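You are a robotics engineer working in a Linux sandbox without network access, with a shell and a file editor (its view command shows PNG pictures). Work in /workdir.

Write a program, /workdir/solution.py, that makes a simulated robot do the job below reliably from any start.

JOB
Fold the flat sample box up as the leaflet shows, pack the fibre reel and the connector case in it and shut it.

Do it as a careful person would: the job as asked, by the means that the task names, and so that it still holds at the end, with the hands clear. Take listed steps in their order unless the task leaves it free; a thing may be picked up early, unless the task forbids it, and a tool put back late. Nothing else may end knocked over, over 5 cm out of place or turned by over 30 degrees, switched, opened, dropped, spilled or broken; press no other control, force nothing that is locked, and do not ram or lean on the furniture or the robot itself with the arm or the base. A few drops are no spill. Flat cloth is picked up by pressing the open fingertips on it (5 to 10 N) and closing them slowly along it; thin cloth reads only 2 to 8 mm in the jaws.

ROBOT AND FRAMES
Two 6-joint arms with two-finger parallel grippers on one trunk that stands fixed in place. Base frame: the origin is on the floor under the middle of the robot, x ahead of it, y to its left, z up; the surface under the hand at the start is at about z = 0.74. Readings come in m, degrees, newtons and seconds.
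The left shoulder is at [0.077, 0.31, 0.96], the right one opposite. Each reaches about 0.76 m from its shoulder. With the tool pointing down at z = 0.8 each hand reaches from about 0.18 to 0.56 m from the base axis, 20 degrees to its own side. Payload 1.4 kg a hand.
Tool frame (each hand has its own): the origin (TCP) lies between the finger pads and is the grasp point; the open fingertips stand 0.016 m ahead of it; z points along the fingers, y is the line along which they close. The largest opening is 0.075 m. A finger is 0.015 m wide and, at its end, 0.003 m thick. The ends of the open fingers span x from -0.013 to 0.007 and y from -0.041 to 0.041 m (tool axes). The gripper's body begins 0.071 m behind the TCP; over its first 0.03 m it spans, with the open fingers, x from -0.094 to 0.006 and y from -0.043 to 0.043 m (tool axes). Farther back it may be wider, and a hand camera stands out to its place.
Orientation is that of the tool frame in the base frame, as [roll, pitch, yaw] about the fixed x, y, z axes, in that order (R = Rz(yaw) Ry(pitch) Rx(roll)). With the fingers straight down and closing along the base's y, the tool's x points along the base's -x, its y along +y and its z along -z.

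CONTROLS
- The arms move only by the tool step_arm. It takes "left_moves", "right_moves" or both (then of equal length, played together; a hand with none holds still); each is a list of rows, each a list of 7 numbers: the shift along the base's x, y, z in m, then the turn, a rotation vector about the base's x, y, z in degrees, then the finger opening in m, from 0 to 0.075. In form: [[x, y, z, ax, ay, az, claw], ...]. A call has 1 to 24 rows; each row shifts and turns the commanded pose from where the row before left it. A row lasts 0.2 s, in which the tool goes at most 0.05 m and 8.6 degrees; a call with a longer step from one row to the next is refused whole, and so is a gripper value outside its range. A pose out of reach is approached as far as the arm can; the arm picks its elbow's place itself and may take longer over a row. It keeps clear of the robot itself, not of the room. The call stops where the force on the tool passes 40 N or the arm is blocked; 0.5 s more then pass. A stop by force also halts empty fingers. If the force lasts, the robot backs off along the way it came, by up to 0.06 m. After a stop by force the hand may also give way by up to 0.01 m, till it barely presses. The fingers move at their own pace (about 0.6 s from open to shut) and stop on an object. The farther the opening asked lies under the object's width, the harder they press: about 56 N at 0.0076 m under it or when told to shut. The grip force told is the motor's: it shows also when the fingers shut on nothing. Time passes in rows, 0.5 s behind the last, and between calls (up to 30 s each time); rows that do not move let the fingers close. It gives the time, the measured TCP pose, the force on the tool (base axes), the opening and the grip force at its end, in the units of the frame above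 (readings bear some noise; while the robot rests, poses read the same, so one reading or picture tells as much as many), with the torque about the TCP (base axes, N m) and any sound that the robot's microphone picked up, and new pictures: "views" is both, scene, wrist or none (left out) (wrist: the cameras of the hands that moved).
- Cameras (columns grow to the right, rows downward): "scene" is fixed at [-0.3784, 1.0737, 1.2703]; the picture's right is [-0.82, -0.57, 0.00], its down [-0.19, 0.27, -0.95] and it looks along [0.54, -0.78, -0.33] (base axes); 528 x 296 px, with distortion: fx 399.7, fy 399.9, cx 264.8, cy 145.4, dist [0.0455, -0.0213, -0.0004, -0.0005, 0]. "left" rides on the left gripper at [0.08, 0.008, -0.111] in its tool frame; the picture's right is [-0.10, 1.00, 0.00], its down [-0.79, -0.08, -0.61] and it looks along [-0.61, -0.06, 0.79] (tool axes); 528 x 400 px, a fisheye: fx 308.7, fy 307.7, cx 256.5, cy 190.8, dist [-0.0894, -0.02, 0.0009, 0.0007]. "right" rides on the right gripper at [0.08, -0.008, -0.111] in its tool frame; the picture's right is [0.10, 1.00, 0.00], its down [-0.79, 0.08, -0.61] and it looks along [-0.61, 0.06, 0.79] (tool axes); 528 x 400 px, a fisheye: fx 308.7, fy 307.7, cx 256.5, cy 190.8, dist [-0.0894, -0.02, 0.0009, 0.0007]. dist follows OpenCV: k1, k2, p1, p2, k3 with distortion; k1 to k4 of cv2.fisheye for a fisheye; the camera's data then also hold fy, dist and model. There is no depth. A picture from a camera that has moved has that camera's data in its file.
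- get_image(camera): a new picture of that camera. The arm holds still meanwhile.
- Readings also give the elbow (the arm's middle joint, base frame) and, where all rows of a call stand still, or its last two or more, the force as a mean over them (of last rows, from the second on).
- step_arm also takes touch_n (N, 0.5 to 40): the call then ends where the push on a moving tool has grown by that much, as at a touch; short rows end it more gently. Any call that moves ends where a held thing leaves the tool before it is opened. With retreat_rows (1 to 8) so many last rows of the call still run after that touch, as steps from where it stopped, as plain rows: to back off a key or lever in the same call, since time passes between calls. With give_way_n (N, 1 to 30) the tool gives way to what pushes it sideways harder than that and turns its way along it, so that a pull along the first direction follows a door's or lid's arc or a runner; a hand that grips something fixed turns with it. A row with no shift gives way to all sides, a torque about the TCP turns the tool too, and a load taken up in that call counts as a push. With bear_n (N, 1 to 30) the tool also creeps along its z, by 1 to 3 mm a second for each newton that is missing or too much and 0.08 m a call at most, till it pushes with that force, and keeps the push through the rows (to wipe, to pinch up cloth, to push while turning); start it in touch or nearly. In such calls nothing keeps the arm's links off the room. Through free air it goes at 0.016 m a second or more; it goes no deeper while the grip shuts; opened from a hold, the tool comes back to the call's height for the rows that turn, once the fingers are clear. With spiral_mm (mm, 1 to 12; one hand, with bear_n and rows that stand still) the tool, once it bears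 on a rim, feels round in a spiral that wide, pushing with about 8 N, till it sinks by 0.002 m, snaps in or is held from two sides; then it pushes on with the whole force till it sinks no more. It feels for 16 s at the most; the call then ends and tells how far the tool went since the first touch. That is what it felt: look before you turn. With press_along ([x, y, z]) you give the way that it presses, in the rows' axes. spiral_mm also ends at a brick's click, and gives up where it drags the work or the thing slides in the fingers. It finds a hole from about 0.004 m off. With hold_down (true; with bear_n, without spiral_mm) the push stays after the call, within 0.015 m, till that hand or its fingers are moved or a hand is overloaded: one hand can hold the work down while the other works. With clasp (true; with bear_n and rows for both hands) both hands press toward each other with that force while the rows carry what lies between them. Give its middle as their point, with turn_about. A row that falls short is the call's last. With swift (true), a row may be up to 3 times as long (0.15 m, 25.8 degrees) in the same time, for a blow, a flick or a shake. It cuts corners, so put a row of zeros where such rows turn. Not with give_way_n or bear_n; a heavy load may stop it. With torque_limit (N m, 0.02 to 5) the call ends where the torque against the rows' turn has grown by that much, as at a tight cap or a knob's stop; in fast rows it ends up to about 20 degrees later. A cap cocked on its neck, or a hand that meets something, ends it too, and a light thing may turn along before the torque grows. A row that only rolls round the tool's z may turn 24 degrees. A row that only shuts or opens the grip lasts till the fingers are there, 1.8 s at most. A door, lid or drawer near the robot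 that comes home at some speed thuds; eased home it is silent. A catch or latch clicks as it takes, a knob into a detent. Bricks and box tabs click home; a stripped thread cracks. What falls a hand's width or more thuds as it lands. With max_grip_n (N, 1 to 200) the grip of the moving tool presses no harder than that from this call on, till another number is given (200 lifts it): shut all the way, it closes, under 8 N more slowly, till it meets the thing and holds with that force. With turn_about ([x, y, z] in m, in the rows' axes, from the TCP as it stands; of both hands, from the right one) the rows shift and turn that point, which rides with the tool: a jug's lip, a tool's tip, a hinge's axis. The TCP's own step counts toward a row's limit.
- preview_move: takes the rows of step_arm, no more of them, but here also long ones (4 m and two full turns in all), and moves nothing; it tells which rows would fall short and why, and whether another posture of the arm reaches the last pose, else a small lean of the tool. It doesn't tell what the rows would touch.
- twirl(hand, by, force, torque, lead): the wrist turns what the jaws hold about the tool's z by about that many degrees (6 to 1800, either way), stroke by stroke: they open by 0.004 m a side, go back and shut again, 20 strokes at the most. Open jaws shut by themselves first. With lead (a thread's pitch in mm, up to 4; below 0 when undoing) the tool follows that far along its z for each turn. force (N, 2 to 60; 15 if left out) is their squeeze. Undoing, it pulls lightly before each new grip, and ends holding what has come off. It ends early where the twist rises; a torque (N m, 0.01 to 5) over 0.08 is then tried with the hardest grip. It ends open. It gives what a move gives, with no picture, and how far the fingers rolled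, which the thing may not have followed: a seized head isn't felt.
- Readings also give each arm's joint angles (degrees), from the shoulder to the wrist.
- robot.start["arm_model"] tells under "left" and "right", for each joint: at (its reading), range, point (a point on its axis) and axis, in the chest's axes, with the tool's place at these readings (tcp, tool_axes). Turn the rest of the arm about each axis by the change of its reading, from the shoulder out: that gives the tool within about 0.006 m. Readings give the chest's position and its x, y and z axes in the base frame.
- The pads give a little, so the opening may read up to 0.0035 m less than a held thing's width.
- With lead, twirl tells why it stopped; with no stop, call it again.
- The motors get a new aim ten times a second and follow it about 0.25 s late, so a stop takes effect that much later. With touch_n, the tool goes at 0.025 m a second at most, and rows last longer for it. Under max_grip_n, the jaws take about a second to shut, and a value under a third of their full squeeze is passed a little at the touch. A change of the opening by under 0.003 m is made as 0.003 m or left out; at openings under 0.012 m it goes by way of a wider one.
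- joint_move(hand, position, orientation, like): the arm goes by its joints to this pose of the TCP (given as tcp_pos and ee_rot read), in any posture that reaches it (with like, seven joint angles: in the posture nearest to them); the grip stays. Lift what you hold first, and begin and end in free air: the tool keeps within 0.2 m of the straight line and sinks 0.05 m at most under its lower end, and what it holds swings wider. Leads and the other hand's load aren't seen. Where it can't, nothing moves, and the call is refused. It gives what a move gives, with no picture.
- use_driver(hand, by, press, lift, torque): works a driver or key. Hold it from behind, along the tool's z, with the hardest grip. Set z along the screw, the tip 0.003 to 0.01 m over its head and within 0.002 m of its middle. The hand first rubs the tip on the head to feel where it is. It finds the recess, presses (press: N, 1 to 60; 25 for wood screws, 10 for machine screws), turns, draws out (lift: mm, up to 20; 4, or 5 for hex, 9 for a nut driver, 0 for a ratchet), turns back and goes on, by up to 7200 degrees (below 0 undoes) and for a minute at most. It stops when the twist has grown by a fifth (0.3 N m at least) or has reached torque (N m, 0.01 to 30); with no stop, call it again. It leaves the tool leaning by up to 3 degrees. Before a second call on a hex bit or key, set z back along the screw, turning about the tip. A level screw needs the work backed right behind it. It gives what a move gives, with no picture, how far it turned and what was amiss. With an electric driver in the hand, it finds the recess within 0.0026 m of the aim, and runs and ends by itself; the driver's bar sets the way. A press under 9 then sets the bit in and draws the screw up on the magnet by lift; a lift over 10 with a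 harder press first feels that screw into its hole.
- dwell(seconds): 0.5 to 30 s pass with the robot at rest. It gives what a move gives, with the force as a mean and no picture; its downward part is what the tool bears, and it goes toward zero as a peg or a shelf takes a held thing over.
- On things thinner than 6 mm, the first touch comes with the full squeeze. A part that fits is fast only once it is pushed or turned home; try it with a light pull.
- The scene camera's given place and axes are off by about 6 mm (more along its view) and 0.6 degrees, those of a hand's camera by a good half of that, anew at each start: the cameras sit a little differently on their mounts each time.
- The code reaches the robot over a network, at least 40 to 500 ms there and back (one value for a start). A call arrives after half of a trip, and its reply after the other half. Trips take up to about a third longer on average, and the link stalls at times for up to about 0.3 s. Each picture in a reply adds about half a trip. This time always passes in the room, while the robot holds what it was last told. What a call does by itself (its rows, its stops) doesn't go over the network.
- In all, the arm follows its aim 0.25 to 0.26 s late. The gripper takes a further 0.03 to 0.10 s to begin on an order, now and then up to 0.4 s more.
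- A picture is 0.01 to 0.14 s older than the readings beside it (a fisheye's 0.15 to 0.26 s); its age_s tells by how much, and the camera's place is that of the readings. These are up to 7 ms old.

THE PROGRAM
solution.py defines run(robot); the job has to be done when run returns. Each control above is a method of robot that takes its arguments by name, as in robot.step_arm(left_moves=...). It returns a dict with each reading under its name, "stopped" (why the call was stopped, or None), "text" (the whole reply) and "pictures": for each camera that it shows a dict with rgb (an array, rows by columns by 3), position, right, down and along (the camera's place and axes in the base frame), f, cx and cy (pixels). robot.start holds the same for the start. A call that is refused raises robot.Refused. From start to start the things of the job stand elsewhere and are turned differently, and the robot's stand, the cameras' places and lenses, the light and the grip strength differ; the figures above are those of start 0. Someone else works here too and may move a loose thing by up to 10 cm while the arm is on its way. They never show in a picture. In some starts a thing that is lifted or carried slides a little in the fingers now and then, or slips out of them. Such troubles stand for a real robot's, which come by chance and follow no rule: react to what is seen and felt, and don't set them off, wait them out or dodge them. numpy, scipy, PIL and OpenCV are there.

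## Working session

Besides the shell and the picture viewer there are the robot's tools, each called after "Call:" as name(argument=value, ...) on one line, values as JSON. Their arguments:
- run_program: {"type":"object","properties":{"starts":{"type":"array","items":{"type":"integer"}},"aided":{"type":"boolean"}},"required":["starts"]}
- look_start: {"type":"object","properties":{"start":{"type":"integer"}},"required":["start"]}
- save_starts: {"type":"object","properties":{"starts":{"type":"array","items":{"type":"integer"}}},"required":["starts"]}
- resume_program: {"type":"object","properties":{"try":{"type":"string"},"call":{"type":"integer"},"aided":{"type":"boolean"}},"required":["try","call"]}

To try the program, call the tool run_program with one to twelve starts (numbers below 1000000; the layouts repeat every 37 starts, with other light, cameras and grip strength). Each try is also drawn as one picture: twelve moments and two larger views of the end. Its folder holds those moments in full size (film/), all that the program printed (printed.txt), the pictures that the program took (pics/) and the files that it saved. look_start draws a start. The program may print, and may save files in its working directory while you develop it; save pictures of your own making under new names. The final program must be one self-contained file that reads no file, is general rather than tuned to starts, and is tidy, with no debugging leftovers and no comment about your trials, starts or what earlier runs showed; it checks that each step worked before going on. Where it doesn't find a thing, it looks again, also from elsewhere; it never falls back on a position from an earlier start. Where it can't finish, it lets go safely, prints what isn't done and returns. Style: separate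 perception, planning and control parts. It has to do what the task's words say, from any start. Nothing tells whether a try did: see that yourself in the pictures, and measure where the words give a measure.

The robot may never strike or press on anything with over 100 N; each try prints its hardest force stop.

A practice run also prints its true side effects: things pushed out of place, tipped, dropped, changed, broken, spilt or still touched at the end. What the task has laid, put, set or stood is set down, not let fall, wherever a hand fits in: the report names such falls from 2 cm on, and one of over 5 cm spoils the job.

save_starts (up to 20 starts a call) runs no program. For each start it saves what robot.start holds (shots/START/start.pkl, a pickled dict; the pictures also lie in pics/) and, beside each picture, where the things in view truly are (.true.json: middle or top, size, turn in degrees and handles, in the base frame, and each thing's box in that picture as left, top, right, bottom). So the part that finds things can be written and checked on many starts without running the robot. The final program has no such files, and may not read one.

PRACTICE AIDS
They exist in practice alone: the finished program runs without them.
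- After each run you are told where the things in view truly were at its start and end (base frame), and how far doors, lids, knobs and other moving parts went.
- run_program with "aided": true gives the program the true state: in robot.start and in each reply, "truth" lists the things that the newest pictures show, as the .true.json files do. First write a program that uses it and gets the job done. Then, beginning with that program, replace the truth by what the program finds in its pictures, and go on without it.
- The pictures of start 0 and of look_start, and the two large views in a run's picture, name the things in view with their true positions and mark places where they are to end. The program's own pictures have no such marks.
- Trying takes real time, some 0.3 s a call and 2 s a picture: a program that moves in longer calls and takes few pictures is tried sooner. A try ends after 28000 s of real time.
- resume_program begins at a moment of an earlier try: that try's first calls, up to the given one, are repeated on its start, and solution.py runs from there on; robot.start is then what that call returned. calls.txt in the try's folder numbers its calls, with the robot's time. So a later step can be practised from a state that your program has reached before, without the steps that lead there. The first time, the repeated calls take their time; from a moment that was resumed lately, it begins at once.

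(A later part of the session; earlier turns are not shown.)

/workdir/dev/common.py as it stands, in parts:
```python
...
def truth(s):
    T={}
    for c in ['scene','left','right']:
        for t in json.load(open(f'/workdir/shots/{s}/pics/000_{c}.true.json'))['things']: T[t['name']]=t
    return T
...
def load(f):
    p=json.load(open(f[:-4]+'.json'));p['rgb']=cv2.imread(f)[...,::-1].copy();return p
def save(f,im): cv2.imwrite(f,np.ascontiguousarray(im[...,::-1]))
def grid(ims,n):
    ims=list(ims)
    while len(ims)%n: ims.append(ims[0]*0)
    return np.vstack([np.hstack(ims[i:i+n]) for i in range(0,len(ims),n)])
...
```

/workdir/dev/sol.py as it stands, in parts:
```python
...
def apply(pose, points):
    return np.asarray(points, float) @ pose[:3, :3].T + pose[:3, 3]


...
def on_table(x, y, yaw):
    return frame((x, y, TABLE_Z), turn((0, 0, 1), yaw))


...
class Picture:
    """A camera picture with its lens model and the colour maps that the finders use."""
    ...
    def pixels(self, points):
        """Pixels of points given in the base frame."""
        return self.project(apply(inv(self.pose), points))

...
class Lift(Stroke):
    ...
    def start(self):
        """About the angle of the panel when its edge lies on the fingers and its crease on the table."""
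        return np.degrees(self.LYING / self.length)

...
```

Call:
resume_program(try="082_start1", call=513, aided=true)

```text
start 1: the program ran to its end; ended at 1276 s after 19 calls; force stops 0; side effects: none; picture: runs/083_start1/film.png
truly, at the start (base frame, m): flat sample box middle [0.434, 0.067, 0.741], turned -3.0 degrees; fibre reel middle [0.481, -0.137, 0.753], turned -35.0 degrees; flat sample box inside top [0.435, 0.068, 0.743], turned -3.0 degrees; connector case middle [0.465, -0.249, 0.752], turned 51.0 degrees; flat sample box left side middle [0.326, 0.072, 0.741], turned to 0.0 degrees (shut 90.0, open 0.0); flat sample box left back ear middle [0.332, 0.17, 0.741], turned to 0.0 degrees (shut 90.0, open 0.0); flat sample box back wall middle [0.44, 0.165, 0.741], turned to -0.0 degrees (shut 90.0, open 0.0); flat sample box left front ear middle [0.321, -0.028, 0.741], turned to -0.0 degrees (shut 90.0, open 0.0); flat sample box left lid wing middle [0.347, 0.266, 0.741], turned to 0.0 degrees (shut 90.0, open 0.0); flat sample box front wall middle [0.429, -0.032, 0.741], turned to -0.0 degrees (shut 90.0, open 0.0); flat sample box lid middle [0.445, 0.258, 0.741], turned to 0.0 degrees (shut 90.0, open 0.0); flat sample box wall top middle [0.428, -0.056, 0.741], turned to -0.0 degrees (shut 90.0, open 0.0); flat sample box inner wall middle [0.427, -0.081, 0.741], turned to 0.0 degrees (shut 90.0, open 0.0); flat sample box right side middle [0.542, 0.061, 0.741], turned to 0.0 degrees (shut 90.0, open 0.0); flat sample box right back ear middle [0.547, 0.158, 0.741], turned to 0.0 degrees (shut 90.0, open 0.0); flat sample box lid flap middle [0.449, 0.346, 0.741], turned to 0.0 degrees (shut 90.0, open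 0.0)
truly, at the end (base frame, m): flat sample box middle [0.394, -0.02, 0.741], turned 0.0 degrees; fibre reel middle [0.34, -0.428, 0.753], turned 0.0 degrees; connector case middle [0.282, -0.385, 0.752], turned 0.0 degrees; flat sample box wall top middle [0.395, -0.094, 0.785], turned to 81.6 degrees (shut 90.0, open 0.0); flat sample box lid middle [0.394, -0.013, 0.785], turned to 92.3 degrees (shut 90.0, open 0.0); flat sample box lid flap middle [0.395, -0.085, 0.769], turned to 87.0 degrees (shut 90.0, open 0.0); flat sample box inner wall middle [0.395, -0.09, 0.764], turned to 97.3 degrees (shut 90.0, open 0.0); flat sample box front wall middle [0.395, -0.097, 0.763], turned to 89.4 degrees (shut 90.0, open 0.0); flat sample box left lid wing middle [0.314, -0.016, 0.769], turned to 96.6 degrees (shut 90.0, open 0.0); flat sample box left back ear middle [0.332, 0.053, 0.762], turned to 89.4 degrees (shut 90.0, open 0.0); flat sample box back wall middle [0.394, 0.058, 0.763], turned to 87.0 degrees (shut 90.0, open 0.0); flat sample box left side middle [0.308, -0.021, 0.763], turned to 91.3 degrees (shut 90.0, open 0.0); flat sample box right side middle [0.481, -0.019, 0.763], turned to 89.5 degrees (shut 90.0, open 0.0); leaflet middle [0.743, 0.08, 0.873], turned -106.0 degrees
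truly, parts that move: flat sample box left side turns from 90 (shut) to 0 (open) degrees: 0 at the start, 0 to 91.4 on the way, 91.3 at the end; flat sample box left back ear turns from 90 (shut) to 0 (open) degrees: 0 at the start, 0 to 90.2 on the way, 89.4 at the end; flat sample box back wall turns from 90 (shut) to 0 (open) degrees: -0 at the start, -0 to 90.6 on the way, 87 at the end; flat sample box left front ear turns from 90 (shut) to 0 (open) degrees: -0 at the start, -0 to -0 on the way, -0 at the end; flat sample box left lid wing turns from 90 (shut) to 0 (open) degrees: 0 at the start, 0 to 96.6 on the way, 96.6 at the end; flat sample box front wall turns from 90 (shut) to 0 (open) degrees: -0 at the start, -0 to 90.6 on the way, 89.4 at the end; flat sample box lid turns from 90 (shut) to 0 (open) degrees: 0 at the start, 0 to 92.3 on the way, 92.3 at the end; flat sample box wall top turns from 90 (shut) to 0 (open) degrees: -0 at the start, -0 to 81.6 on the way, 81.6 at the end
resumed 082_start1/ck_ready.pkl
[7.2106 4.4289]
156,[155.  68.],[1. 2.],[8.6 3.5]=90+61+70 | [ 0.394 -0.021]
157,[145.4  59.3],[-0.6 -1.7],[7.6 4.7]=91+61+92 | [ 0.394 -0.021]
159,[134.7  55. ],[-4.3  0. ],[7.2 5.9]=91+61+118 | [ 0.394 -0.022]
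163,[148.9  48.6],[ 9.9 -0.4],[7.4 6. ]=91+64+105 | [ 0.394 -0.022]
168,[151.3  46. ],[12.3 -3. ],[6.3 8. ]=90+66+102 | [ 0.394 -0.022]
174,[152.9  45.3],[12.9 -3.7],[6.1 1.4]=90+80+96 | [ 0.395 -0.021]
=91+92+88 | =91+92+88 | =87+92+87 | =87+92+87 | 
[532] end fr=89 rim=82 in=97 bk=87 lid=92 flap=87 sL=91 feL=90 beL=89 wL=97 sR=90 feR=90 beR=90 wR=97 [ 0.394 -0.02 ] 0.6 tilt 0 
CK shut call 532
```

```bash
cd /workdir; python3 dev/v.py 083 -4 n=2 w=480 crop=150,60,420,230
```

```text
4 (363, 960, 3)
```

View /tmp/v.png

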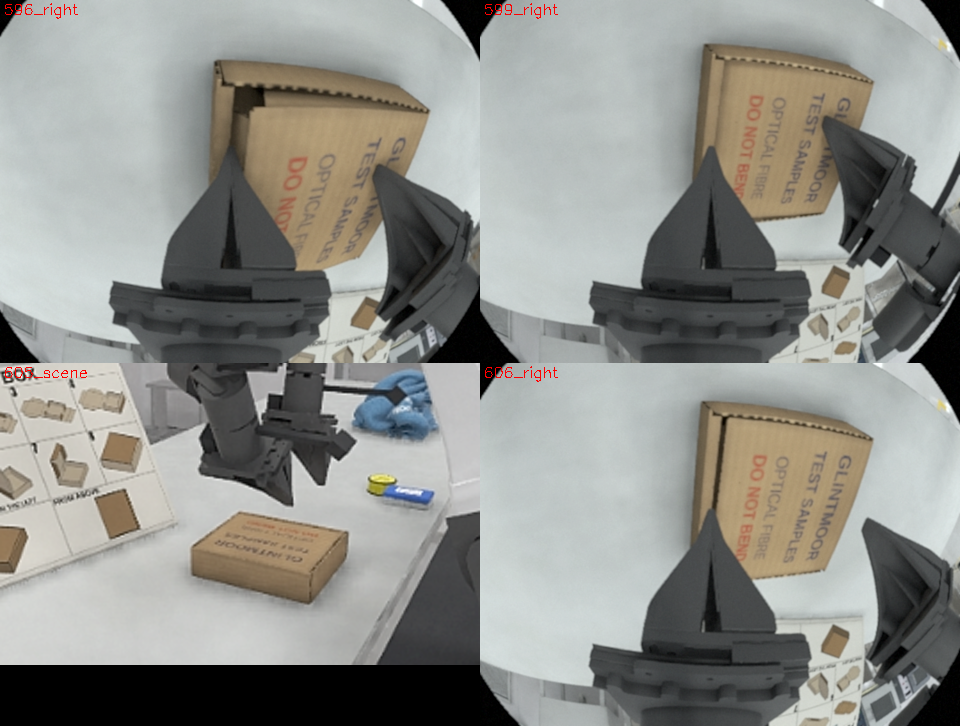

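```bash
cd /workdir; cat src/64_steps.py src/80_job.py
```

```text
GOOD = 0.012            # worth of a plan that needs no bettering


class Plan:
    """A stroke of one hand, with the hold that the other hand keeps meanwhile."""

    def __init__(self, worth=-1.0, stroke=None, hold=None):
        self.worth, self.stroke, self.hold = worth, stroke, hold
        self.rock = None

    def spring(self, box):
        """Tell the holds on the lid how far it stands off the table until they press it."""
        for hold in (self.rock, self.hold):
            local = apply(inv(box.rocked().pose @ box.motions["lid"]), hold.spot) if hold else (0, 0)
            if local[1] > LID_Y:
                hold.sprung = box.on("lid", *local[:2]) - hold.spot
        return self


class Tactics:
    """Plans the steps of the folding: which hand does what, and where the box has to lie for it."""

    def __init__(self, planner):
        self.planner = planner

    def together(self, box, strokes, touched, spots, press, slack, present=None, hands=HANDS, held=("lid",)):
        """The best stroke and hold, by either hand; `slack` is how far aside the hold may be."""
        planner, best = self.planner, Plan()
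        spots = [spot for spot in spots if spot[0] > planner.room.edge + 0.02]

        def cost(stroke, hold):
            return 0.3 * max(0, abs(apply(inv(stroke.crease), hold.spot)[1]) - slack)

        for hand in hands:
            firsts = planner.ranked(hand, strokes(hand), box, touched)[:8]
            if firsts and 1.3 * firsts[0][0] > best.worth and firsts[0][0] > -0.02 and spots:
                seconds = planner.ranked(other(hand), Hold.options(other(hand), spots, press), box, held)[:30]
                if present and present.hand != hand:
                    seconds += [(worth + 0.004, *rest) for worth, *rest in planner.ranked(other(hand), [present], box, held)]
                best = max(best, Plan(*planner.best_pair(firsts, seconds, cost)), key=lambda plan: plan.worth)
        return best

    def level_stroke(self, way, box, name, touched, slack, present, spots=None, press=15.0, hands=HANDS, **details):
        length, width, alongs, levers, asides = FOLDS[kind(name)]
        spots = spots or [apply(box.crease(name, aside), (lever, 0, CARD / 2)) for lever in levers for aside in asides]

        def strokes(hand):
            return [option for along in alongs
                    for option in way.options(hand, box.crease(name, along), length, CREASE_MOMENT * width, **details)]

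        return self.together(box, strokes, touched, spots, press, slack, present, hands)

    def prise(self, box, name, present=None):
        plan = self.level_stroke(Prise, box, name, ["lid", "flap"], 0.015, present, press=14)
        if plan.stroke and apply(plan.stroke.crease, (-plan.stroke.length, 0, 0))[0] < self.planner.room.edge + 0.02:
            return Plan()
        return plan

    def lift(self, box, name, present=None):
        return self.level_stroke(Lift, box, name, ["lid", "flap"], 0.05, present)

    def pinch(self, box, name, present=None):
        """A pinch. A panel of the floor is first raised off the table by a press on the lid.
        The front wall is taken by the inner wall, and the floor is held while it is turned up."""
        length, _, alongs, levers, asides = FOLDS[kind(name)]
        panel, root, touched = ("inner", 0.0498, ["rim", "inner"]) if name == "front" else (name, 0, [])
        rocks = PANELS[name][0] == "floor"
        lying = box.sagged().rocked() if rocks else box

        def strokes(hand):
            return [option for along in alongs for option in Pinch.options(
                hand, box.crease(panel, along), length - root,
                start=box.angle(panel), root=root, rocking=lying.pose @ inv(box.pose))]

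        if not rocks:
            return max((Plan(*self.planner.ranked(hand, strokes(hand), box, [name, "lid"])[0][:2]) for hand in HANDS),
                       key=lambda plan: plan.worth)
        hands = ["right" if box.pose[1, 1] > 0 else "left"]
        spots = [lying.on("lid", x, y) for x in (-0.04, 0, 0.04) for y in (0.16, 0.19)]
        plan = self.together(box, strokes, [name] + touched, spots, 6, 1.0, None, hands)
        plan.rock, plan.hold = plan.hold, None
        if plan.stroke and root:
            hand, spots = plan.rock.hand, [box.point(x, y) for x in asides for y in (-0.01, 0.02)]
            beside = self.planner.reach(plan.stroke.hand, plan.stroke.keys()[3:], box, [name] + touched)
            worth, plan.hold, _ = self.planner.ranked(hand, Hold.options(hand, spots, 12), box, ["lid"], beside)[0]
            plan.worth = min(plan.worth, worth + 0.004)
        return plan.spring(box)

    @staticmethod
    def laid(box, name):
        """The box as it lies when the parent of a panel is pressed onto the table."""
        return box.sagged().rocked() if PANELS[name][0] == "lid" else box

    def sweep(self, box, name, present=None):
        touched = [name] + [child for child, panel in PANELS.items() if panel[0] == name]
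        return self.level_stroke(Sweep, self.laid(box, name), name, touched, 0.09, present).spring(box)

    def roll(self, box, name, present=None):
        spots = [box.point(x, y) for x in (-0.035, 0, 0.035) for y in (0.03, 0.05)]
        touched = ["front", "rim", "inner", ("front ear", 1), ("front ear", -1)]
        return self.level_stroke(Roll, box, name, touched, 0.06, present, spots, 12)

    def raise_lid(self, box, name, present=None):
        spots = [box.point(x, y) for x in (-0.035, 0, 0.035) for y in (-0.015, 0.01)]
        return self.lid_stroke(box, spots, [], 13, False, present)

    def shut_lid(self, box, name, present=None):
        spots = [box.point(x, -0.0745, 0.046) for x in (-0.04, 0, 0.04)]
        return self.lid_stroke(box, spots, FRONT_PARTS, 9, True, present)

    def lid_stroke(self, box, spots, held, press, shuts, present):
        _, width, alongs, _, _ = FOLDS["back"]

        def strokes(hand):
            return [option for along in alongs for option in Close.options(
                hand, box.crease("back", along), WALL + 0.005, CREASE_MOMENT * width, box=box, shuts=shuts)]

        raised = box.folded({"back": 90, "lid": 35})
        return self.together(raised, strokes, ["back", "lid", "flap"] + BACK_EARS + WINGS + SIDES, spots, press, 0.09, present, held=held)

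    def tuck(self, box, name, present=None):
        crease = box.folded({("side", name[1]): 85}).crease(name, -0.012 * name[1])
        spots = [box.point(x, y) for x in (-0.04, 0.04) for y in (-0.145, -0.04, 0.04, 0.1)]
        return self.together(box, lambda hand: Tuck.options(hand, crease, 0.04, CREASE_MOMENT * 0.038),
                             [name, ("side", name[1])], spots, 12, 1.0, present)

    def worth(self, box, steps, enough):
        """The worth of the poorest of some steps (planning method, panel), if it is above `enough`."""
        least = 1.0
        for method, name in steps:
            least = min(least, method(box, name).worth)
            if least <= enough:
                break
        return least

    def clearance(self, box):
        """How far the box keeps from the leaflet and the robot."""
        points = np.pad(box.corners(), ((0, 0), (0, 1)))
        gaps = [self.planner.room.leaflet_gap(points), gap_to_block(points, *BODY_BLOCKS[1])]
        high = points[points[:, 2] > TABLE_Z + 0.03]
        gaps += [gap_to_block(high, BODY_BLOCKS[0][0] - 0.03 * UP, BODY_BLOCKS[0][1])] if len(high) else []
        return min(gaps)

    def room_for(self, box):
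        """How far the box keeps from all things around and from falling off the table."""
        room, corners = self.planner.room, box.corners()
        gaps = [self.clearance(box), box.middle()[0] - room.edge - 0.03, room.end - corners[:, 1].max() + 0.1]
        return min(gaps + [item.gap_to_outline(corners) for item in self.planner.items.values()])

    def way_to(self, box, pose):
        """Poses of the box on its way to another pose."""
        middle = frame(apply(inv(box.pose), box.middle()) * (1, 1, 0))
        count = int(max(norm(pose[:3, 3] - box.pose[:3, 3]) / 0.02,
                        np.degrees(abs(wrap(heading(pose) - heading(box.pose)))) / 5)) + 2
        return [blend(box.pose @ middle, pose @ middle, t) @ inv(middle) for t in np.linspace(0, 1, count)]

    @staticmethod
    def walls(box):
        """The walls by which the box can be taken."""
        walls = [("side", s) for s in (1, -1) if 35 < box.angle(("side", s)) < 110]
        return walls + ["front"] * (box.angle("rim") + box.angle("inner") > 160)

    def mover(self, box, pose):
        """The best way to bring the box to a pose: by a standing wall if there is one, else by dragging."""
        planner, poses = self.planner, self.way_to(box, pose)
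        walls = self.walls(box)
        clear = min(self.room_for(box.at(on_way)) for on_way in poses)
        if clear < min(0.012, self.room_for(box) - 0.003):
            return -1.0, None
        ranking = []
        for hand in HANDS:
            if walls:
                options = [option for wall in walls for option in Carry.options(hand, box, wall, poses)]
            else:
                spots = [box.point(0, y) for y in (0.05, 0, 0.095)]
                spots = [spot for spot in spots if min(spot[0], spot[0] + pose[0, 3] - box.pose[0, 3]) > planner.room.edge + 0.02]
                options = Drag.options(hand, spots, pose[:3, 3] - box.pose[:3, 3])
            ranking += planner.ranked(hand, options, Box(box.pose))[:1]
        return max(ranking, key=lambda entry: entry[0], default=(-1.0, None))[:2]

    def square(self, box, name, present=None):
        """A grip on a wall that sets it upright."""
        ranking = [self.planner.ranked(hand, Carry.options(hand, box, name, [box.pose]), Box(box.pose))[0] for hand in HANDS]
        return Plan(*max(ranking, key=lambda entry: entry[0])[:2])

    def place_for(self, box, steps, focus):
        """Where the box should lie for some steps, as the move that brings it there (None to stay)."""
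        best = (self.worth(box, steps, -1) + 0.002 + min(0, self.room_for(box) - 0.01), None)
        yaw = heading(box.pose)
        yaws = [np.pi * round(yaw / np.pi) + np.radians(off) for off in (0, 22, -22, 45, -45)] if self.walls(box) else [yaw]
        poses = [on_table(x, y, yaw) @ frame((-focus[0], -focus[1], 0))
                 for yaw in yaws for x in np.arange(0.29, 0.5, 0.03) for y in (-0.12, -0.05, 0.02, 0.09, 0.16, 0.23)]

        def effort(pose):
            x, y, _ = apply(pose, (*focus, 0))
            return (0.01 * norm(pose[:3, 3] - box.pose[:3, 3]) + 0.02 * np.hypot(x - 0.38, 0.5 * (y - 0.02))
                    + 0.005 * abs(np.sin(heading(pose))))

        for pose in sorted(poses, key=effort):
            if best[0] > GOOD - effort(pose):
                break
            room = self.room_for(box.at(pose))
            if room > 0.012:
                loss = effort(pose) + 0.3 * max(0, 0.03 - room)
                worth = self.worth(box.at(pose), steps, best[0] + loss) - loss
                if worth > best[0]:
                    ease, move = self.mover(box, pose)
                    if min(worth, ease + 0.004) > best[0]:
                        best = (min(worth, ease + 0.004), move)
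        return best


# ---------------------------------------------------------------------------
# The job
# ---------------------------------------------------------------------------

class Job:
    def __init__(self, rig, room, box):
        self.rig = rig
        self.planner = Planner(rig, room, box)
        self.tactics = Tactics(self.planner)
        self.worker = Worker(rig, self.planner)

    @property
    def box(self):
        return self.planner.box

    def expect(self, folds):
        self.planner.box = self.box.folded(folds)

    def position(self, steps, focus):
        """Move the box until it lies well for some steps."""
        for _ in range(3):
            worth, move = self.tactics.place_for(self.box, steps, focus)
            self.worker.note("position", 1000 * worth, move)
            if move is None:
                return
            if isinstance(move, Carry):
                self.worker.carry(move)
                self.planner.box = self.box.at(move.poses[-1])
            else:
                self.worker.drag(move)
                self.planner.box = self.box.at(frame(move.shift) @ self.box.pose)
            self.observe()
            if self.tactics.worth(self.box, steps, worth - 0.004) > worth - 0.004:
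                return

    def planned(self, method, name):
        plan = method(self.box, name, self.worker.hold)
        self.worker.note("plan", name, 1000 * plan.worth, plan.stroke, plan.hold, plan.rock)
        if plan.worth < -0.03:
            raise Trouble(f"the hands cannot get at the {kind(name)}")
        return plan

    def ready(self, method, name):
        """Plan a stroke and put the holding hand in place."""
        plan = self.planned(method, name)
        self.worker.press(plan.hold)
        return plan.stroke

    def lid_ajar(self, least):
        """Bend the lid's crease a little, so that the blank rocks and its edges can be got under."""
        for _ in range(5):
            if self.box.angle("lid") >= least:
                return
            if self.box.angle("lid") < 3.5:
                self.position([(self.tactics.prise, "lid"), (self.tactics.lift, "lid")], (0, 0.2))
                self.expect({"lid": springs_back(self.worker.prise(self.ready(self.tactics.prise, "lid")))})
            else:
                self.position([(self.tactics.lift, "lid")], (0, 0.2))
                self.worker.lift(self.ready(self.tactics.lift, "lid"))
                self.expect({"lid": 28})
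            self.observe("lid")
        raise Trouble("the lid cannot be lifted")

    def ajar(self, name, least, focus):
        """Bend a flat panel so far that it stays off the table."""
        for _ in range(4):
            if self.box.angle(name) >= least:
                return
            self.lid_ajar(15)
            self.position([(self.tactics.pinch, name)], focus)
            plan = self.planned(self.tactics.pinch, name)
            self.worker.let_go()
            if plan.rock:
                level = self.box
                self.worker.press(plan.rock)
                self.planner.box = level.sagged()
                self.observe("lid", rocked=True)
                plan.stroke.rocking = self.box.rocked().pose @ inv(level.pose)
            self.worker.pinch(plan.stroke, plan.hold)
            self.expect({name: 48})
            self.observe(name)
        if self.box.angle(name) < least:
            raise Trouble(f"the {kind(name)} cannot be lifted")

    def fold_over(self, name, focus, low, high, end, seconds=0):
        """Crease a panel until it comes to rest between two angles."""
        self.position([(self.tactics.sweep, name)], focus)
        for _ in range(3):
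            self.worker.sweep(self.ready(self.tactics.sweep, name), self.box.angle(name), end, seconds)
            self.expect({name: (low + high) / 2})
            self.observe(name)
            if self.box.angle(name) >= low:
                break
            end = min(174, end + ((low + high) / 2 - self.box.angle(name)) / 0.85)

    def square(self, name, least):
        """Set a side upright again that has been pushed outward."""
        if self.box.angle(name) < least:
            self.position([(self.tactics.square, name)], (name[1] * 0.06, 0))
            self.worker.carry(self.planned(self.tactics.square, name).stroke)
            self.expect({name: 80})
            self.observe(name)

    def tuck_ear(self, name, low, high, end, seconds=0):
        for _ in range(3):
            if self.box.angle(name) >= low:
                return
            self.position([(self.tactics.tuck, name)], (name[1] * 0.06, -0.07 if name[0] == "front ear" else 0.07))
            self.square(("side", name[1]), 72)
            self.worker.tuck(self.ready(self.tactics.tuck, name), self.box.angle(name), end, seconds)
            self.expect({name: (low + high) / 2})
            self.observe(name)
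            end = min(174, end + 8)

    def roll_front(self):
        self.position([(self.tactics.roll, "front")], (0, -0.06))
        self.worker.roll(self.ready(self.tactics.roll, "front"), self.box.angle("front") + 0.5 * self.box.angle("rim"))
        self.expect({"front": 90, "rim": 90, "inner": 90})
        self.observe("front")

    def raise_back(self):
        self.position([(self.tactics.raise_lid, "back")], (0, 0.09))
        stroke = self.ready(self.tactics.raise_lid, "back")
        self.worker.raise_back(stroke)
        self.worker.release_back(stroke)
        self.expect({"back": 46, "lid": 30})
        self.observe("back")

    def shut(self):
        self.position([(self.tactics.shut_lid, "back")], (0, 0.03))
        stroke = self.ready(self.tactics.shut_lid, "back")
        self.worker.raise_back(stroke)
        self.worker.shut_lid(stroke)
        self.expect({"back": 90, "lid": 90})
        self.observe("back")

    def transfer(self, name, targets):
        item = self.planner.items[name]
        ranking = []
        for hand in HANDS:
            grasps = [Transfer(hand, item, grasp, item.pose, cost) for grasp, cost in Transfer.grasps(item)]
            grasps = [entry[1] for entry in self.planner.ranked(hand, grasps, None, [name])[:8] if entry[0] > -0.02]
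            options = [Transfer(hand, item, each.grasp, target, each.cost + cost)
                       for each in grasps for target, cost in targets]
            ranking += self.planner.ranked(hand, options, None, [name])[:1]
        worth, move, _ = max(ranking, key=lambda entry: entry[0])
        self.worker.note("transfer", name, 1000 * worth, move.hand, move.target[:3, 3])
        rig, hand = self.rig, move.hand
        self.worker.let_go()
        self.worker.make_way(move)
        self.worker.go(hand, move.goal(item.pose, OPEN, 0.05))
        rig.move(hand, move.goal(item.pose, OPEN))
        rig.settle(hand)
        rig.grasp(hand, 15)
        height = 0.012 if move.target[2, 3] < TABLE_Z + 0.001 else 0.062
        rig.move(hand, move.goal(item.pose, 0, height), move.goal(move.target, 0, height),
                 move.goal(move.target, 0, 0.006), step=0.012, degrees=4)
        rig.settle(hand)
        rig.move(hand, move.goal(move.target, 0, -0.001), step=0.003)
        rig.grip(hand, move.loose)
        self.worker.rise(hand, 0.06)
        item.pose = move.target
```

```bash
cd /workdir; cat src/30_see.py src/40_cal.py; grep -n "def \|^class \|^[A-Z_, ]* =" src/10_arm.py src/15_hull.py
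```

```text
# ---------------------------------------------------------------------------
# Perception
# ---------------------------------------------------------------------------

class Picture:
    """A camera picture with its lens model and the colour maps that the finders use."""

    def __init__(self, data):
        self.data, self.rgb = data, np.asarray(data["rgb"])
        u, _, v = np.linalg.svd(np.array([data["right"], data["down"], data["along"]], float).T)
        self.told = frame(data["position"], u @ v)
        self.pose = self.told
        self.focal = np.array([data["f"], data["fy"]])
        self.centre = np.array([data["cx"], data["cy"]])
        colour = cv2.GaussianBlur(self.rgb.astype(np.float32), (0, 0), 0.6)
        self.grey = colour.mean(-1)
        self.warmth = (colour[..., 0] - colour[..., 2]) / (colour.sum(-1) + 20)

    def project(self, points):
        """Pixels of points given in the camera's frame."""
        x, y, z = np.moveaxis(np.asarray(points, float), -1, 0)
        k = self.data["dist"]
        if self.data["model"] == "fisheye":
            radius = np.hypot(x, y) + 1e-12
            angle = np.minimum(np.arctan2(radius, z), 1.35)
            a = angle ** 2
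            scale = angle * (1 + a * (k[0] + a * (k[1] + a * (k[2] + a * k[3])))) / radius
        else:
            z = np.maximum(z, 1e-3)
            a = np.minimum((x * x + y * y) / z ** 2, 1.5)
            scale = (1 + a * (k[0] + a * (k[1] + a * k[4]))) / z
        return np.stack([x * scale, y * scale], -1) * self.focal + self.centre

    def rays(self, pixels):
        """Unit rays, in the camera's frame, through pixels."""
        xy = (np.asarray(pixels, float) - self.centre) / self.focal
        bent = norm(xy, axis=-1) + 1e-12
        k, r = self.data["dist"], bent
        fisheye = self.data["model"] == "fisheye"
        last = (k[2], k[3]) if fisheye else (k[4], 0)
        for _ in range(12):
            a = r * r
            r = bent / (1 + a * (k[0] + a * (k[1] + a * (last[0] + a * last[1]))))
        angle = r if fisheye else np.arctan(r)
        return np.concatenate([xy * (np.sin(angle) / bent)[..., None], np.cos(angle)[..., None]], -1)

    def pixels(self, points):
        """Pixels of points given in the base frame."""
        return self.project(apply(inv(self.pose), points))

    def on_plane(self, pixels, height):
        rays = self.rays(pixels) @ self.pose[:3, :3].T
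        eye = self.pose[:3, 3]
        return eye + rays * ((height - eye[2]) / np.minimum(rays[..., 2], -1e-3))[..., None]

    def shows(self, pixels, margin=4):
        rows, columns = self.grey.shape
        inside = (pixels > margin).all(-1) & (pixels < (columns - margin, rows - margin)).all(-1)
        if self.data["model"] == "fisheye":
            inside &= norm((pixels - self.centre) / self.focal, axis=-1) < 0.86
        return inside

    @staticmethod
    def sample(image, pixels):
        return map_coordinates(image, [pixels[..., 1], pixels[..., 0]], order=1, mode="nearest")


def along_segments(segments, step=0.004, trim=0.003):
    """Points along segments, with the segments' directions."""
    points, directions = [], []
    for a, b in segments:
        a, b = np.asarray(a, float), np.asarray(b, float)
        length = norm(b - a)
        if length > 2 * trim:
            for distance in np.linspace(trim, length - trim, max(2, int(length / step))):
                points.append(a + (b - a) * distance / length)
                directions.append((b - a) / length)
    return np.array(points), np.array(directions)


def search_across(picture, image, view, points, directions, reach, kind, least):
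    """Look across projected model lines for a falling edge or a dark line.

    Returns the pixels found, the normals along which they were sought and a mask of hits.
    """
    pixels = picture.project(apply(view, points))
    tangents = picture.project(apply(view, points + 0.0005 * directions)) - pixels
    tangents /= norm(tangents, axis=1, keepdims=True) + 1e-12
    normals = tangents[:, ::-1] * (-1, 1)
    half = 10 if kind == "line" else 5
    offsets = np.arange(-4 * reach - half, 4 * reach + half + 1) / 4
    probes = pixels[:, None] + normals[:, None] * offsets[:, None]
    profile = sum(picture.sample(image, probes + side * tangents[:, None]) for side in (-1.2, 0, 1.2)) / 3
    before, after = profile[:, :-2 * half], profile[:, 2 * half:]
    score = (before + after) / 2 - profile[:, half:-half] if kind == "line" else before - after
    best, peak = score.argmax(1), score.max(1)
    hit = picture.shows(pixels) & (peak > least) & (best > 0) & (best < score.shape[1] - 1)
    weight = np.clip(score - 0.7 * peak[:, None], 0, None)
    weight *= abs(np.arange(score.shape[1]) - best[:, None]) < 7
    shift = (weight * offsets[half:-half]).sum(1) / (weight.sum(1) + 1e-12)
    return pixels + normals * shift[:, None], normals, hit


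FINGER_OUTLINE = np.array([[7.08, 21.64, -48.11], [6.76, 7.28, -12.74], [6.71, 2.47, 14.7],
                           [5.95, 0, 14.46], [-4.3, 0, 14.42], [-17.4, 0, -0.38],
                           [-36.35, 1.17, -22.04]]) / 1000


def find_camera_mount(pictures, nominal):
    """Pose of a hand's camera in its tool frame, from the outline of the open fingers."""
    segments = []
    for side in (1, -1):
        corners = ((FINGER_OUTLINE + (0, OPEN / 2, 0)) * (1, side, 1))[::-side]
        segments += zip(corners[:-1], corners[1:])
    points, directions = along_segments(segments, 0.003, 0.001)
    change = np.zeros(6)

    def view(x):
        return inv(nominal @ from_vector(x))

    for reach in (22, 8, 3):
        found = [search_across(p, p.grey, view(change), points, directions, reach, "edge", 15)
                 for p in pictures]

        def misfit(x):
            pixels = pictures[0].project(apply(view(x), points))
            errors = [((pixels - seen) * normals).sum(1) * hit for seen, normals, hit in found]
            return np.r_[np.concatenate(errors) * 10 / reach, x[:3] / 0.005, x[3:] / 0.006]

        change = least_squares(misfit, change, loss="soft_l1", x_scale=0.001).x
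    return nominal @ from_vector(change)


def _blank_lines():
    """The flat blank's outer edge and its creases, as points with directions."""
    half = [(0, -168), (29, -168), (31, -170.8), (63, -170.8), (65, -168), (81.3, -168),
            (83.5, -129), (89.5, -129), (117, -129), (127.5, -107), (127.5, -74), (129.5, -73),
            (129.5, 73), (127.5, 74), (127.5, 103), (117, 124), (89.5, 124), (85, 125.5),
            (92, 129), (102, 138), (110.5, 149.5), (117.2, 163), (117.2, 243.5), (83, 255.7),
            (82.2, 262), (78.5, 262.6), (65, 297.5), (0, 297.5)]
    ring = np.array([(x, y, 3) for x, y in half + [(-x, y) for x, y in half[-2:0:-1]]]) / 1000
    creases = [((-0.078, y), (0.078, y)) for y in (HALF_Y, LID_Y, FLAP_Y)]
    for s in (1, -1):
        creases += [((s * HALF_X, -0.07), (s * HALF_X, 0.07)), ((s * WING_X, 0.13), (s * WING_X, 0.25))]
        creases += [((s * 0.092, y), (s * 0.125, y)) for y in (-EAR_Y, EAR_Y)]
    creases = [[(*end, CARD) for end in crease] for crease in creases]
    return ring, along_segments(zip(ring, np.roll(ring, -1, 0))), along_segments(creases)


BLANK_RING, BLANK_EDGE, BLANK_CREASES = _blank_lines()


def classify(picture):
    """Masks of card and of dark things (the robot), judged against the table's colour."""
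    grey, warmth = picture.grey, picture.warmth
    rows, columns = np.mgrid[:grey.shape[0]:4, :grey.shape[1]:4]
    seen = picture.shows(np.stack([columns, rows], -1))
    bright = np.percentile(grey[::4, ::4][seen], 85)
    plain = warmth[::4, ::4][seen & (grey[::4, ::4] > 0.6 * bright)]
    neutral = min(np.percentile(plain, 15) + 0.01, 0.06)
    red, green, blue = np.moveaxis(cv2.GaussianBlur(picture.rgb.astype(np.float32), (0, 0), 1), -1, 0)
    card = (warmth > neutral + 0.075) & (red - green > 0.12 * (red - blue)) & (grey > 0.2 * bright)
    dark = (grey < 0.45 * bright) & ~card
    return card, cv2.morphologyEx(dark.astype(np.uint8), cv2.MORPH_OPEN, np.ones((5, 5))) > 0


def table_map(pictures, x_range, y_range, cell):
    """Votes on a grid over the table: positive for card, negative for anything else in sight."""
    grid = np.stack(np.meshgrid(np.arange(*x_range, cell), np.arange(*y_range, cell),
                                [TABLE_Z + CARD], indexing="ij"), -1)[:, :, 0]
    votes = np.zeros(grid.shape[:2], np.float32)
    for picture in pictures:
        card, dark = classify(picture)
        pixels = picture.pixels(grid)
        labels = np.where(card, 1, np.where(dark, 0, -1)).astype(np.float32)
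        votes += picture.sample(labels, pixels) * picture.shows(pixels)
    return votes


def search_blank(pictures, near=None):
    """Rough pose of the flat blank, anywhere or near a guess, and how well it fits (0 to 1)."""
    cell, radius = 0.004, 0.32
    if near is None:
        middle, spans, yaws = (0.45, 0.15), (0.25, 0.35), np.radians(np.arange(0, 360, 3))
    else:
        middle, spans = near[:2, 3], (0.06, 0.06)
        yaws = heading(near) + np.radians(np.arange(-12, 13, 1.5))
    ranges = [(m - span - radius, m + span + radius) for m, span in zip(middle, spans)]
    votes = table_map(pictures, *ranges, cell) / len(pictures)
    size, best = int(2 * radius / cell), (-1, None)
    for yaw in yaws:
        shape = np.zeros((size, size), np.uint8)
        ring = (BLANK_RING @ turn((0, 0, 1), yaw).T + radius)[:, 1::-1] / cell
        cv2.fillPoly(shape, [np.round(ring).astype(np.int32)], 1)
        template = shape * np.float32(2) - cv2.dilate(shape, np.ones((9, 9)))
        score = cv2.matchTemplate(votes, template, cv2.TM_CCORR) / abs(template).sum()
        i, j = np.unravel_index(score.argmax(), score.shape)
        if score[i, j] > best[0]:
            best = score[i, j], on_table(ranges[0][0] + i * cell + radius,
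                                         ranges[1][0] + j * cell + radius, yaw)
    return best[1], best[0]


def fit_blank(picture, rough):
    """Pose of the camera in the flat blank's frame and the root of its information matrix.

    Returns None if too little of the blank is seen or it does not fit.
    """
    hidden = cv2.dilate(classify(picture)[1].astype(np.uint8), np.ones((7, 7))).astype(np.float32)
    view = inv(picture.pose) @ rough
    for reach in (12, 9, 6, 4, 3, 2):
        parts = [(BLANK_EDGE, picture.warmth, "edge", 0.035, 0.6)]
        if reach < 5:
            parts.append((BLANK_CREASES, picture.grey, "line", 2.0, 1.0))
        found, sought = [], 0
        for (points, directions), image, kind, least, weight in parts:
            seen, normals, hit = search_across(picture, image, view, points, directions, reach, kind, least)
            free = picture.shows(seen) & (picture.sample(hidden, seen) == 0)
            hit &= free
            sought += free.sum()
            found.append((points[hit], seen[hit], normals[hit] * weight))
        points, seen, normals = (np.concatenate(column) for column in zip(*found))
        if len(points) < 80:
            return None

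        def misfit(x):
            return ((picture.project(apply(view @ from_vector(x), points)) - seen) * normals).sum(1)

        fit = least_squares(misfit, np.zeros(6), loss="soft_l1", f_scale=reach / 8, x_scale=0.002)
        view = view @ from_vector(fit.x)
    if len(points) < 0.7 * sought or np.median(abs(fit.fun)) > 0.4:
        return None
    spread = inv(fit.jac.T @ fit.jac / 1.0 ** 2) + np.diag([0.0004] * 3 + [0.002] * 3) ** 2
    return inv(view), np.linalg.cholesky(inv(spread)).T


# ---------------------------------------------------------------------------
# Calibration: the blank is the target from which both arms learn their errors
# ---------------------------------------------------------------------------

class Calibration:
    """Sightings of the blank by the hand cameras, and the arm errors that explain them."""

    def __init__(self):
        self.models = {hand: ArmModel(hand) for hand in HANDS}
        self.mounts = {}
        self.places = []
        self.sightings = []

    def new_place(self, pose):
        """The blank has been moved to about this pose."""
        self.places.append(np.r_[pose[:2, 3], heading(pose)])

    def place(self):
        return on_table(*self.places[-1])

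    def add(self, hand, q, camera_in_blank, weight):
        self.sightings.append((hand, q, len(self.places) - 1, inv(camera_in_blank), weight))

    def solve(self):
        """Fit the errors of both arms and all places of the blank; returns the worst misfit."""
        def unpack(x):
            models = {hand: ArmModel(hand, x[12 * i:12 * i + 12]) for i, hand in enumerate(HANDS)}
            return models, x[24:].reshape(-1, 3)

        def misfit(x):
            models, places = unpack(x)
            blanks = [inv(on_table(*place)) for place in places]
            errors = [weight @ to_vector(blanks[k] @ models[hand].tool(q) @ self.mounts[hand] @ view)
                      for hand, q, k, view, weight in self.sightings]
            return np.concatenate(errors + [x[:24] / np.tile(ArmModel.SPREAD, 2), (x - start)[24:]])

        start = np.concatenate([self.models[hand].errors for hand in HANDS] + self.places)
        fit = least_squares(misfit, start, loss="soft_l1", f_scale=2, x_scale=0.002, max_nfev=15)
        self.models, places = unpack(fit.x)
        self.places = list(places)
        return abs(fit.fun[:6 * len(self.sightings)]).max()


src/10_arm.py:5:JOINT_AXES = np.array([[0, 0, -1], [0, 1, 0], [0, 1, 0], [0, 1, 0], [-1, 0, 0], [0, 1, 0]], float)
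src/10_arm.py:6:JOINT_POINTS = np.array([[0.06, 0.3, 0.92], [0.08, 0.3, 0.96], [0.08, 0.3, 1.224],
src/10_arm.py:8:JOINT_RANGES = np.radians([[-148, 173], [-88, 118], [2, 175], [-88, 88], [2, 178], [-118, 118]])
src/10_arm.py:9:TOOL_AT_ZERO = frame((0.064, 0.1337, 1.543), rx(90))
src/10_arm.py:10:MIRROR = np.diag([1.0, -1.0, 1.0, 1.0])
src/10_arm.py:11:JOINT_STIFFNESS = np.array([80.0, 80, 80, 10, 10, 10])
src/10_arm.py:12:GEAR_PLAY = np.radians([0.25, 0.1, 0.04, 0.12, 0.2, 0.25])
src/10_arm.py:13:TIP = 0.016
src/10_arm.py:14:OPEN = 0.075
src/10_arm.py:17:def sided(hand, pose):
src/10_arm.py:21:def link_motions(q):
src/10_arm.py:29:def forward(hand, q):
src/10_arm.py:33:def jacobian(hand, q):
src/10_arm.py:44:def inverse(hand, pose):
src/10_arm.py:66:def friction_band(q):
src/10_arm.py:72:def strain_for(hand, q, wrench):
src/10_arm.py:81:def stiffness(hand, q, direction):
src/10_arm.py:87:def joint_room(q):
src/10_arm.py:95:class ArmModel:
src/10_arm.py:98:    SPREAD = np.r_[0.012, 0.008, 0.006, 0.005, 0.008, 0.002, np.radians([0.4, 0.5, 0.5, 2.5, 2, 2.5])]
src/10_arm.py:100:    def __init__(self, hand, errors=np.zeros(12)):
src/10_arm.py:105:    def tool(self, q):
src/10_arm.py:108:    def joints(self, pose):
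src/10_arm.py:112:    def hull(self, q, width):
src/15_hull.py:1:def _balls(a, b, radius, count):
src/15_hull.py:5:FINGER_BALLS = np.array(
src/15_hull.py:11:CAMERA_BALLS = np.array([(0.093, 0, -0.126, 0.028)] + _balls((0, 0, -0.125), (0.055, 0, -0.125), 0.01, 3))
src/15_hull.py:12:PALM_BALLS = np.array([(x, y, -0.076, 0.021) for x in (-0.078, -0.044, -0.01) for y in (-0.029, 0, 0.029)]
src/15_hull.py:14:LINK_BALLS = {
src/15_hull.py:21:FINGERS = slice(0, 2 * len(FINGER_BALLS))
src/15_hull.py:22:BULK = slice(FINGERS.stop, None)
src/15_hull.py:23:GUARDED = slice(FINGERS.stop + len(CAMERA_BALLS), None)
src/15_hull.py:24:BODY_BLOCKS = np.array([[(-0.09, -0.435, 0.79), (0.162, 0.435, 0.865)],
src/15_hull.py:29:def carried(pose, balls):
src/15_hull.py:33:def hull(hand, q, width):
src/15_hull.py:43:def gap_between(a, b):
src/15_hull.py:47:def gap_to_block(balls, low, high):
```

```bash
cd /workdir; cat > /tmp/m.py <<'EOF'
import cv2,numpy as np,sys
ids=list(map(int,sys.argv[1:]))
rows=[]
for i in ids:
    ims=[cv2.imread(f'/workdir/shots/{i}/pics/000_{c}.png') for c in('scene','left','right')]
    rows.append(np.hstack([cv2.resize(im,(int(im.shape[1]*260/im.shape[0]),260),interpolation=cv2.INTER_AREA) for im in ims]))
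cv2.imwrite('/tmp/v.png',np.vstack(rows))
EOF
python3 /tmp/m.py 2 7 14 21 30; cat dev/common.py | head -60
```

```text
import json,pickle,glob,numpy as np,cv2
from scipy.spatial.transform import Rotation as Rot
from scipy.optimize import least_squares
def truth(s):
    T={}
    for c in ['scene','left','right']:
        for t in json.load(open(f'/workdir/shots/{s}/pics/000_{c}.true.json'))['things']: T[t['name']]=t
    return T
def boxpose(T):
    b=T['flat sample box']; c=np.array(b['centre']); c[2]=0.74
    a=np.radians(b['yaw'])
    num=0j
    for n,xy in (('lid flap',(0,.2799)),('lid',(0,.1912)),('inner wall',(0,-.1476)),('back wall',(0,.0983)),('front wall',(0,-.0983)),('left side',(-.108,0)),('right side',(.108,0))):
        if 'flat sample box '+n in T:
            d=np.array(T['flat sample box '+n]['centre'])-c; num+=complex(d[0],d[1])*complex(xy[0],-xy[1])
    if abs(num)>0:a=np.angle(num)
    M=np.eye(4);M[:3,:3]=Rot.from_euler('z',a).as_matrix();M[:3,3]=c
    return M
def campose(p):
    R=np.array([p['right'],p['down'],p['along']]).T
    u,_,v=np.linalg.svd(R);M=np.eye(4);M[:3,:3]=u@v;M[:3,3]=p['position'];return M
def proj(p,Pc):
    Pc=np.asarray(Pc,float);k=p['dist']
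    if p['model']=='fisheye':
        r=np.hypot(Pc[...,0],Pc[...,1])+1e-12;t=np.arctan2(r,Pc[...,2]);t2=t*t
        s=t*(1+t2*(k[0]+t2*(k[1]+t2*(k[2]+t2*k[3]))))/r
        x,y=Pc[...,0]*s,Pc[...,1]*s
    else:
        a,b=Pc[...,0]/Pc[...,2],Pc[...,1]/Pc[...,2];r2=a*a+b*b;s=1+r2*(k[0]+r2*(k[1]+r2*k[4]))
        x=a*s+2*k[2]*a*b+k[3]*(r2+2*a*a);y=b*s+k[2]*(r2+2*b*b)+2*k[3]*a*b
    return np.stack([p['f']*x+p['cx'],p['fy']*y+p['cy']],-1)
def tr(M,P): return np.asarray(P)@M[:3,:3].T+M[:3,3]
inv=np.linalg.inv
def se3(v):
    M=np.eye(4);M[:3,:3]=Rot.from_rotvec(v[3:]).as_matrix();M[:3,3]=v[:3];return M
def rectify(p,Mcb,res=0.0005,X=(-.15,.15),Y=(-.19,.32),z=.003):
    xs=np.arange(X[0],X[1],res);ys=np.arange(Y[0],Y[1],res)
    P=np.stack([*np.meshgrid(xs,ys,indexing='ij'),np.full((len(xs),len(ys)),z)],-1)
    uv=proj(p,tr(Mcb,P)).astype(np.float32)
    return cv2.remap(p['rgb'],uv[...,0],uv[...,1],cv2.INTER_CUBIC)
def load(f):
    p=json.load(open(f[:-4]+'.json'));p['rgb']=cv2.imread(f)[...,::-1].copy();return p
def save(f,im): cv2.imwrite(f,np.ascontiguousarray(im[...,::-1]))
def grid(ims,n):
    ims=list(ims)
    while len(ims)%n: ims.append(ims[0]*0)
    return np.vstack([np.hstack(ims[i:i+n]) for i in range(0,len(ims),n)])
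def unproj(p,uv):
    uv=np.asarray(uv,float);x=(uv[...,0]-p['cx'])/p['f'];y=(uv[...,1]-p['cy'])/p['fy'];k=p['dist']
    if p['model']=='fisheye':
        d=np.hypot(x,y)+1e-12;t=d.copy()
        for _ in range(12):t2=t*t;t=d/(1+t2*(k[0]+t2*(k[1]+t2*(k[2]+t2*k[3]))))
        return np.stack([x/d*np.sin(t),y/d*np.sin(t),np.cos(t)],-1)
    q=cv2.undistortPoints(np.stack([x,y],-1).reshape(-1,1,2),np.eye(3),np.array(k,float)).reshape(uv.shape)
    v=np.concatenate([q,np.ones(uv.shape[:-1]+(1,))],-1);return v/np.linalg.norm(v,axis=-1,keepdims=True)
```

View /tmp/v.png

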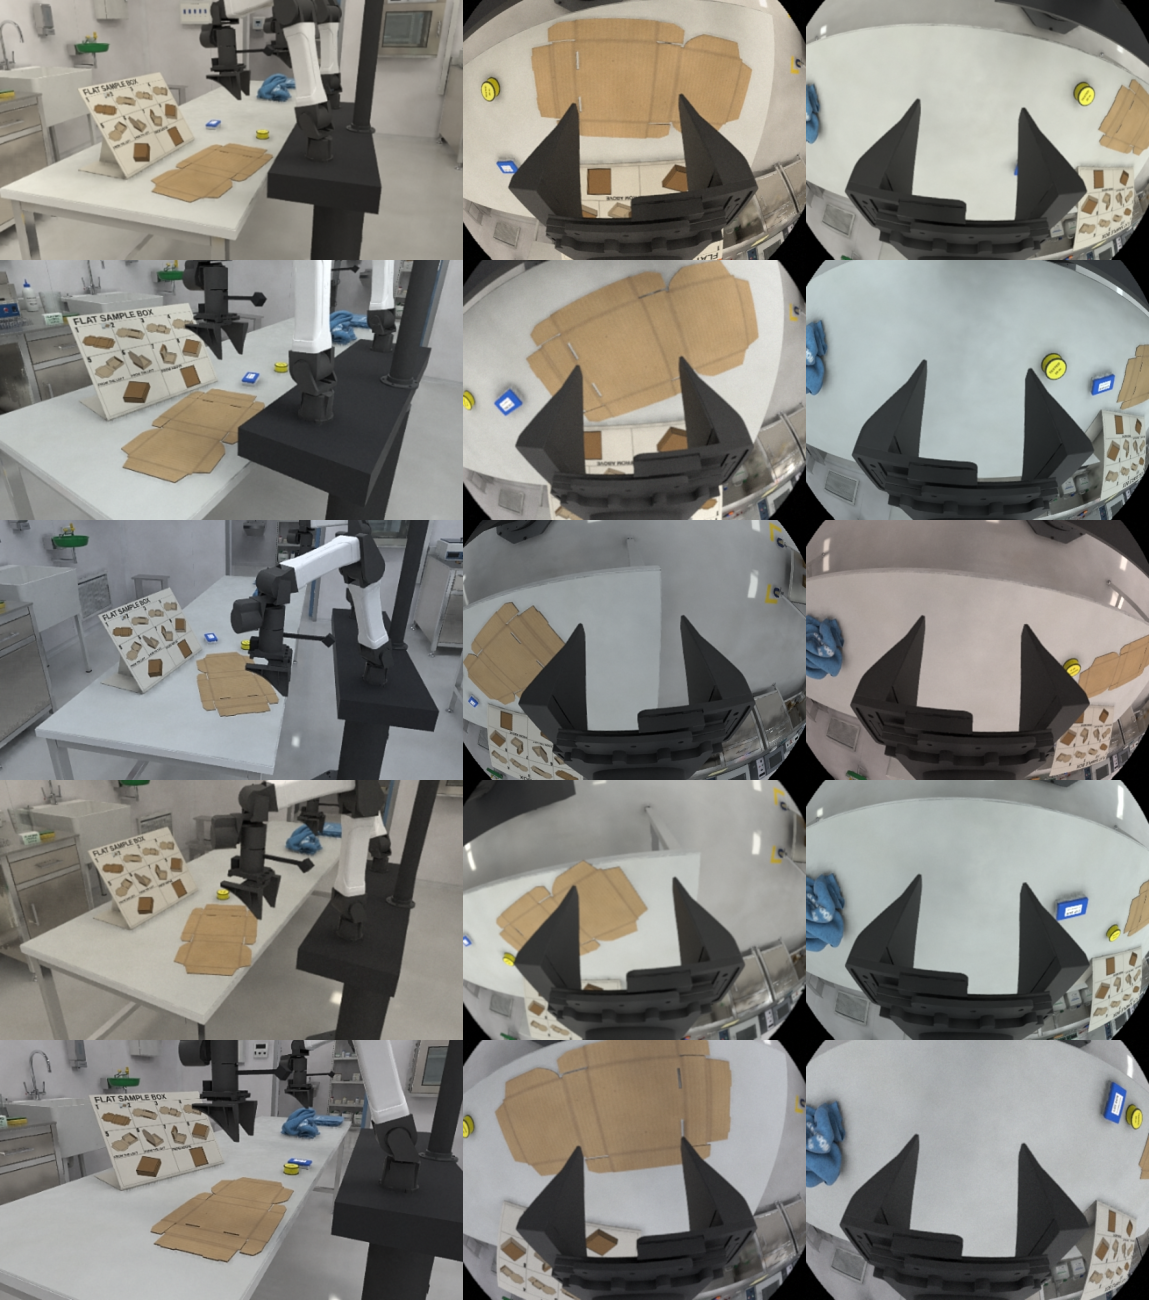

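```bash
cd /workdir/dev; cat > /tmp/a.py <<'EOF'
import sys; sys.path.insert(0,'/workdir/dev')
from sol import *
import common,pickle
np.set_printoptions(suppress=True,linewidth=200,precision=3)
L=[]
for s in range(37):
    T=common.truth(s);l=T['leaflet'];L.append([*l['centre'],l['yaw'],l['tilt']])
print(T['leaflet'],[k for k in T if 'sample box' not in k]);L=np.array(L);print(L.min(0),L.max(0))
ims=[]
for s in(7,30,2,14,21,1):
    P=Picture(pickle.load(open(f'/workdir/shots/{s}/start.pkl','rb'))['pictures']['scene']);x,y,z,yaw,tilt=L[s]
    a=np.radians(yaw+90);F=on_table(x,y,a)
    u,v=np.meshgrid(np.arange(.25,-.25,-.001),np.arange(.19,-.19,-.001))
    pts=apply(F,np.stack([v*np.sin(np.radians(28)),u,z-.74+v*np.cos(np.radians(28))],-1))
    uv=P.pixels(pts).astype(np.float32);ims.append(cv2.remap(P.rgb,uv[...,0],uv[...,1],cv2.INTER_CUBIC))
im=common.grid(ims[:2],2)
common.save('/tmp/v.png',im)
EOF
python3 /tmp/a.py
```

```text
Traceback (most recent call last):
  File "/tmp/a.py", line 7, in <module>
    T=common.truth(s);l=T['leaflet'];L.append([*l['centre'],l['yaw'],l['tilt']])
                        ~^^^^^^^^^^^
KeyError: 'leaflet'
```

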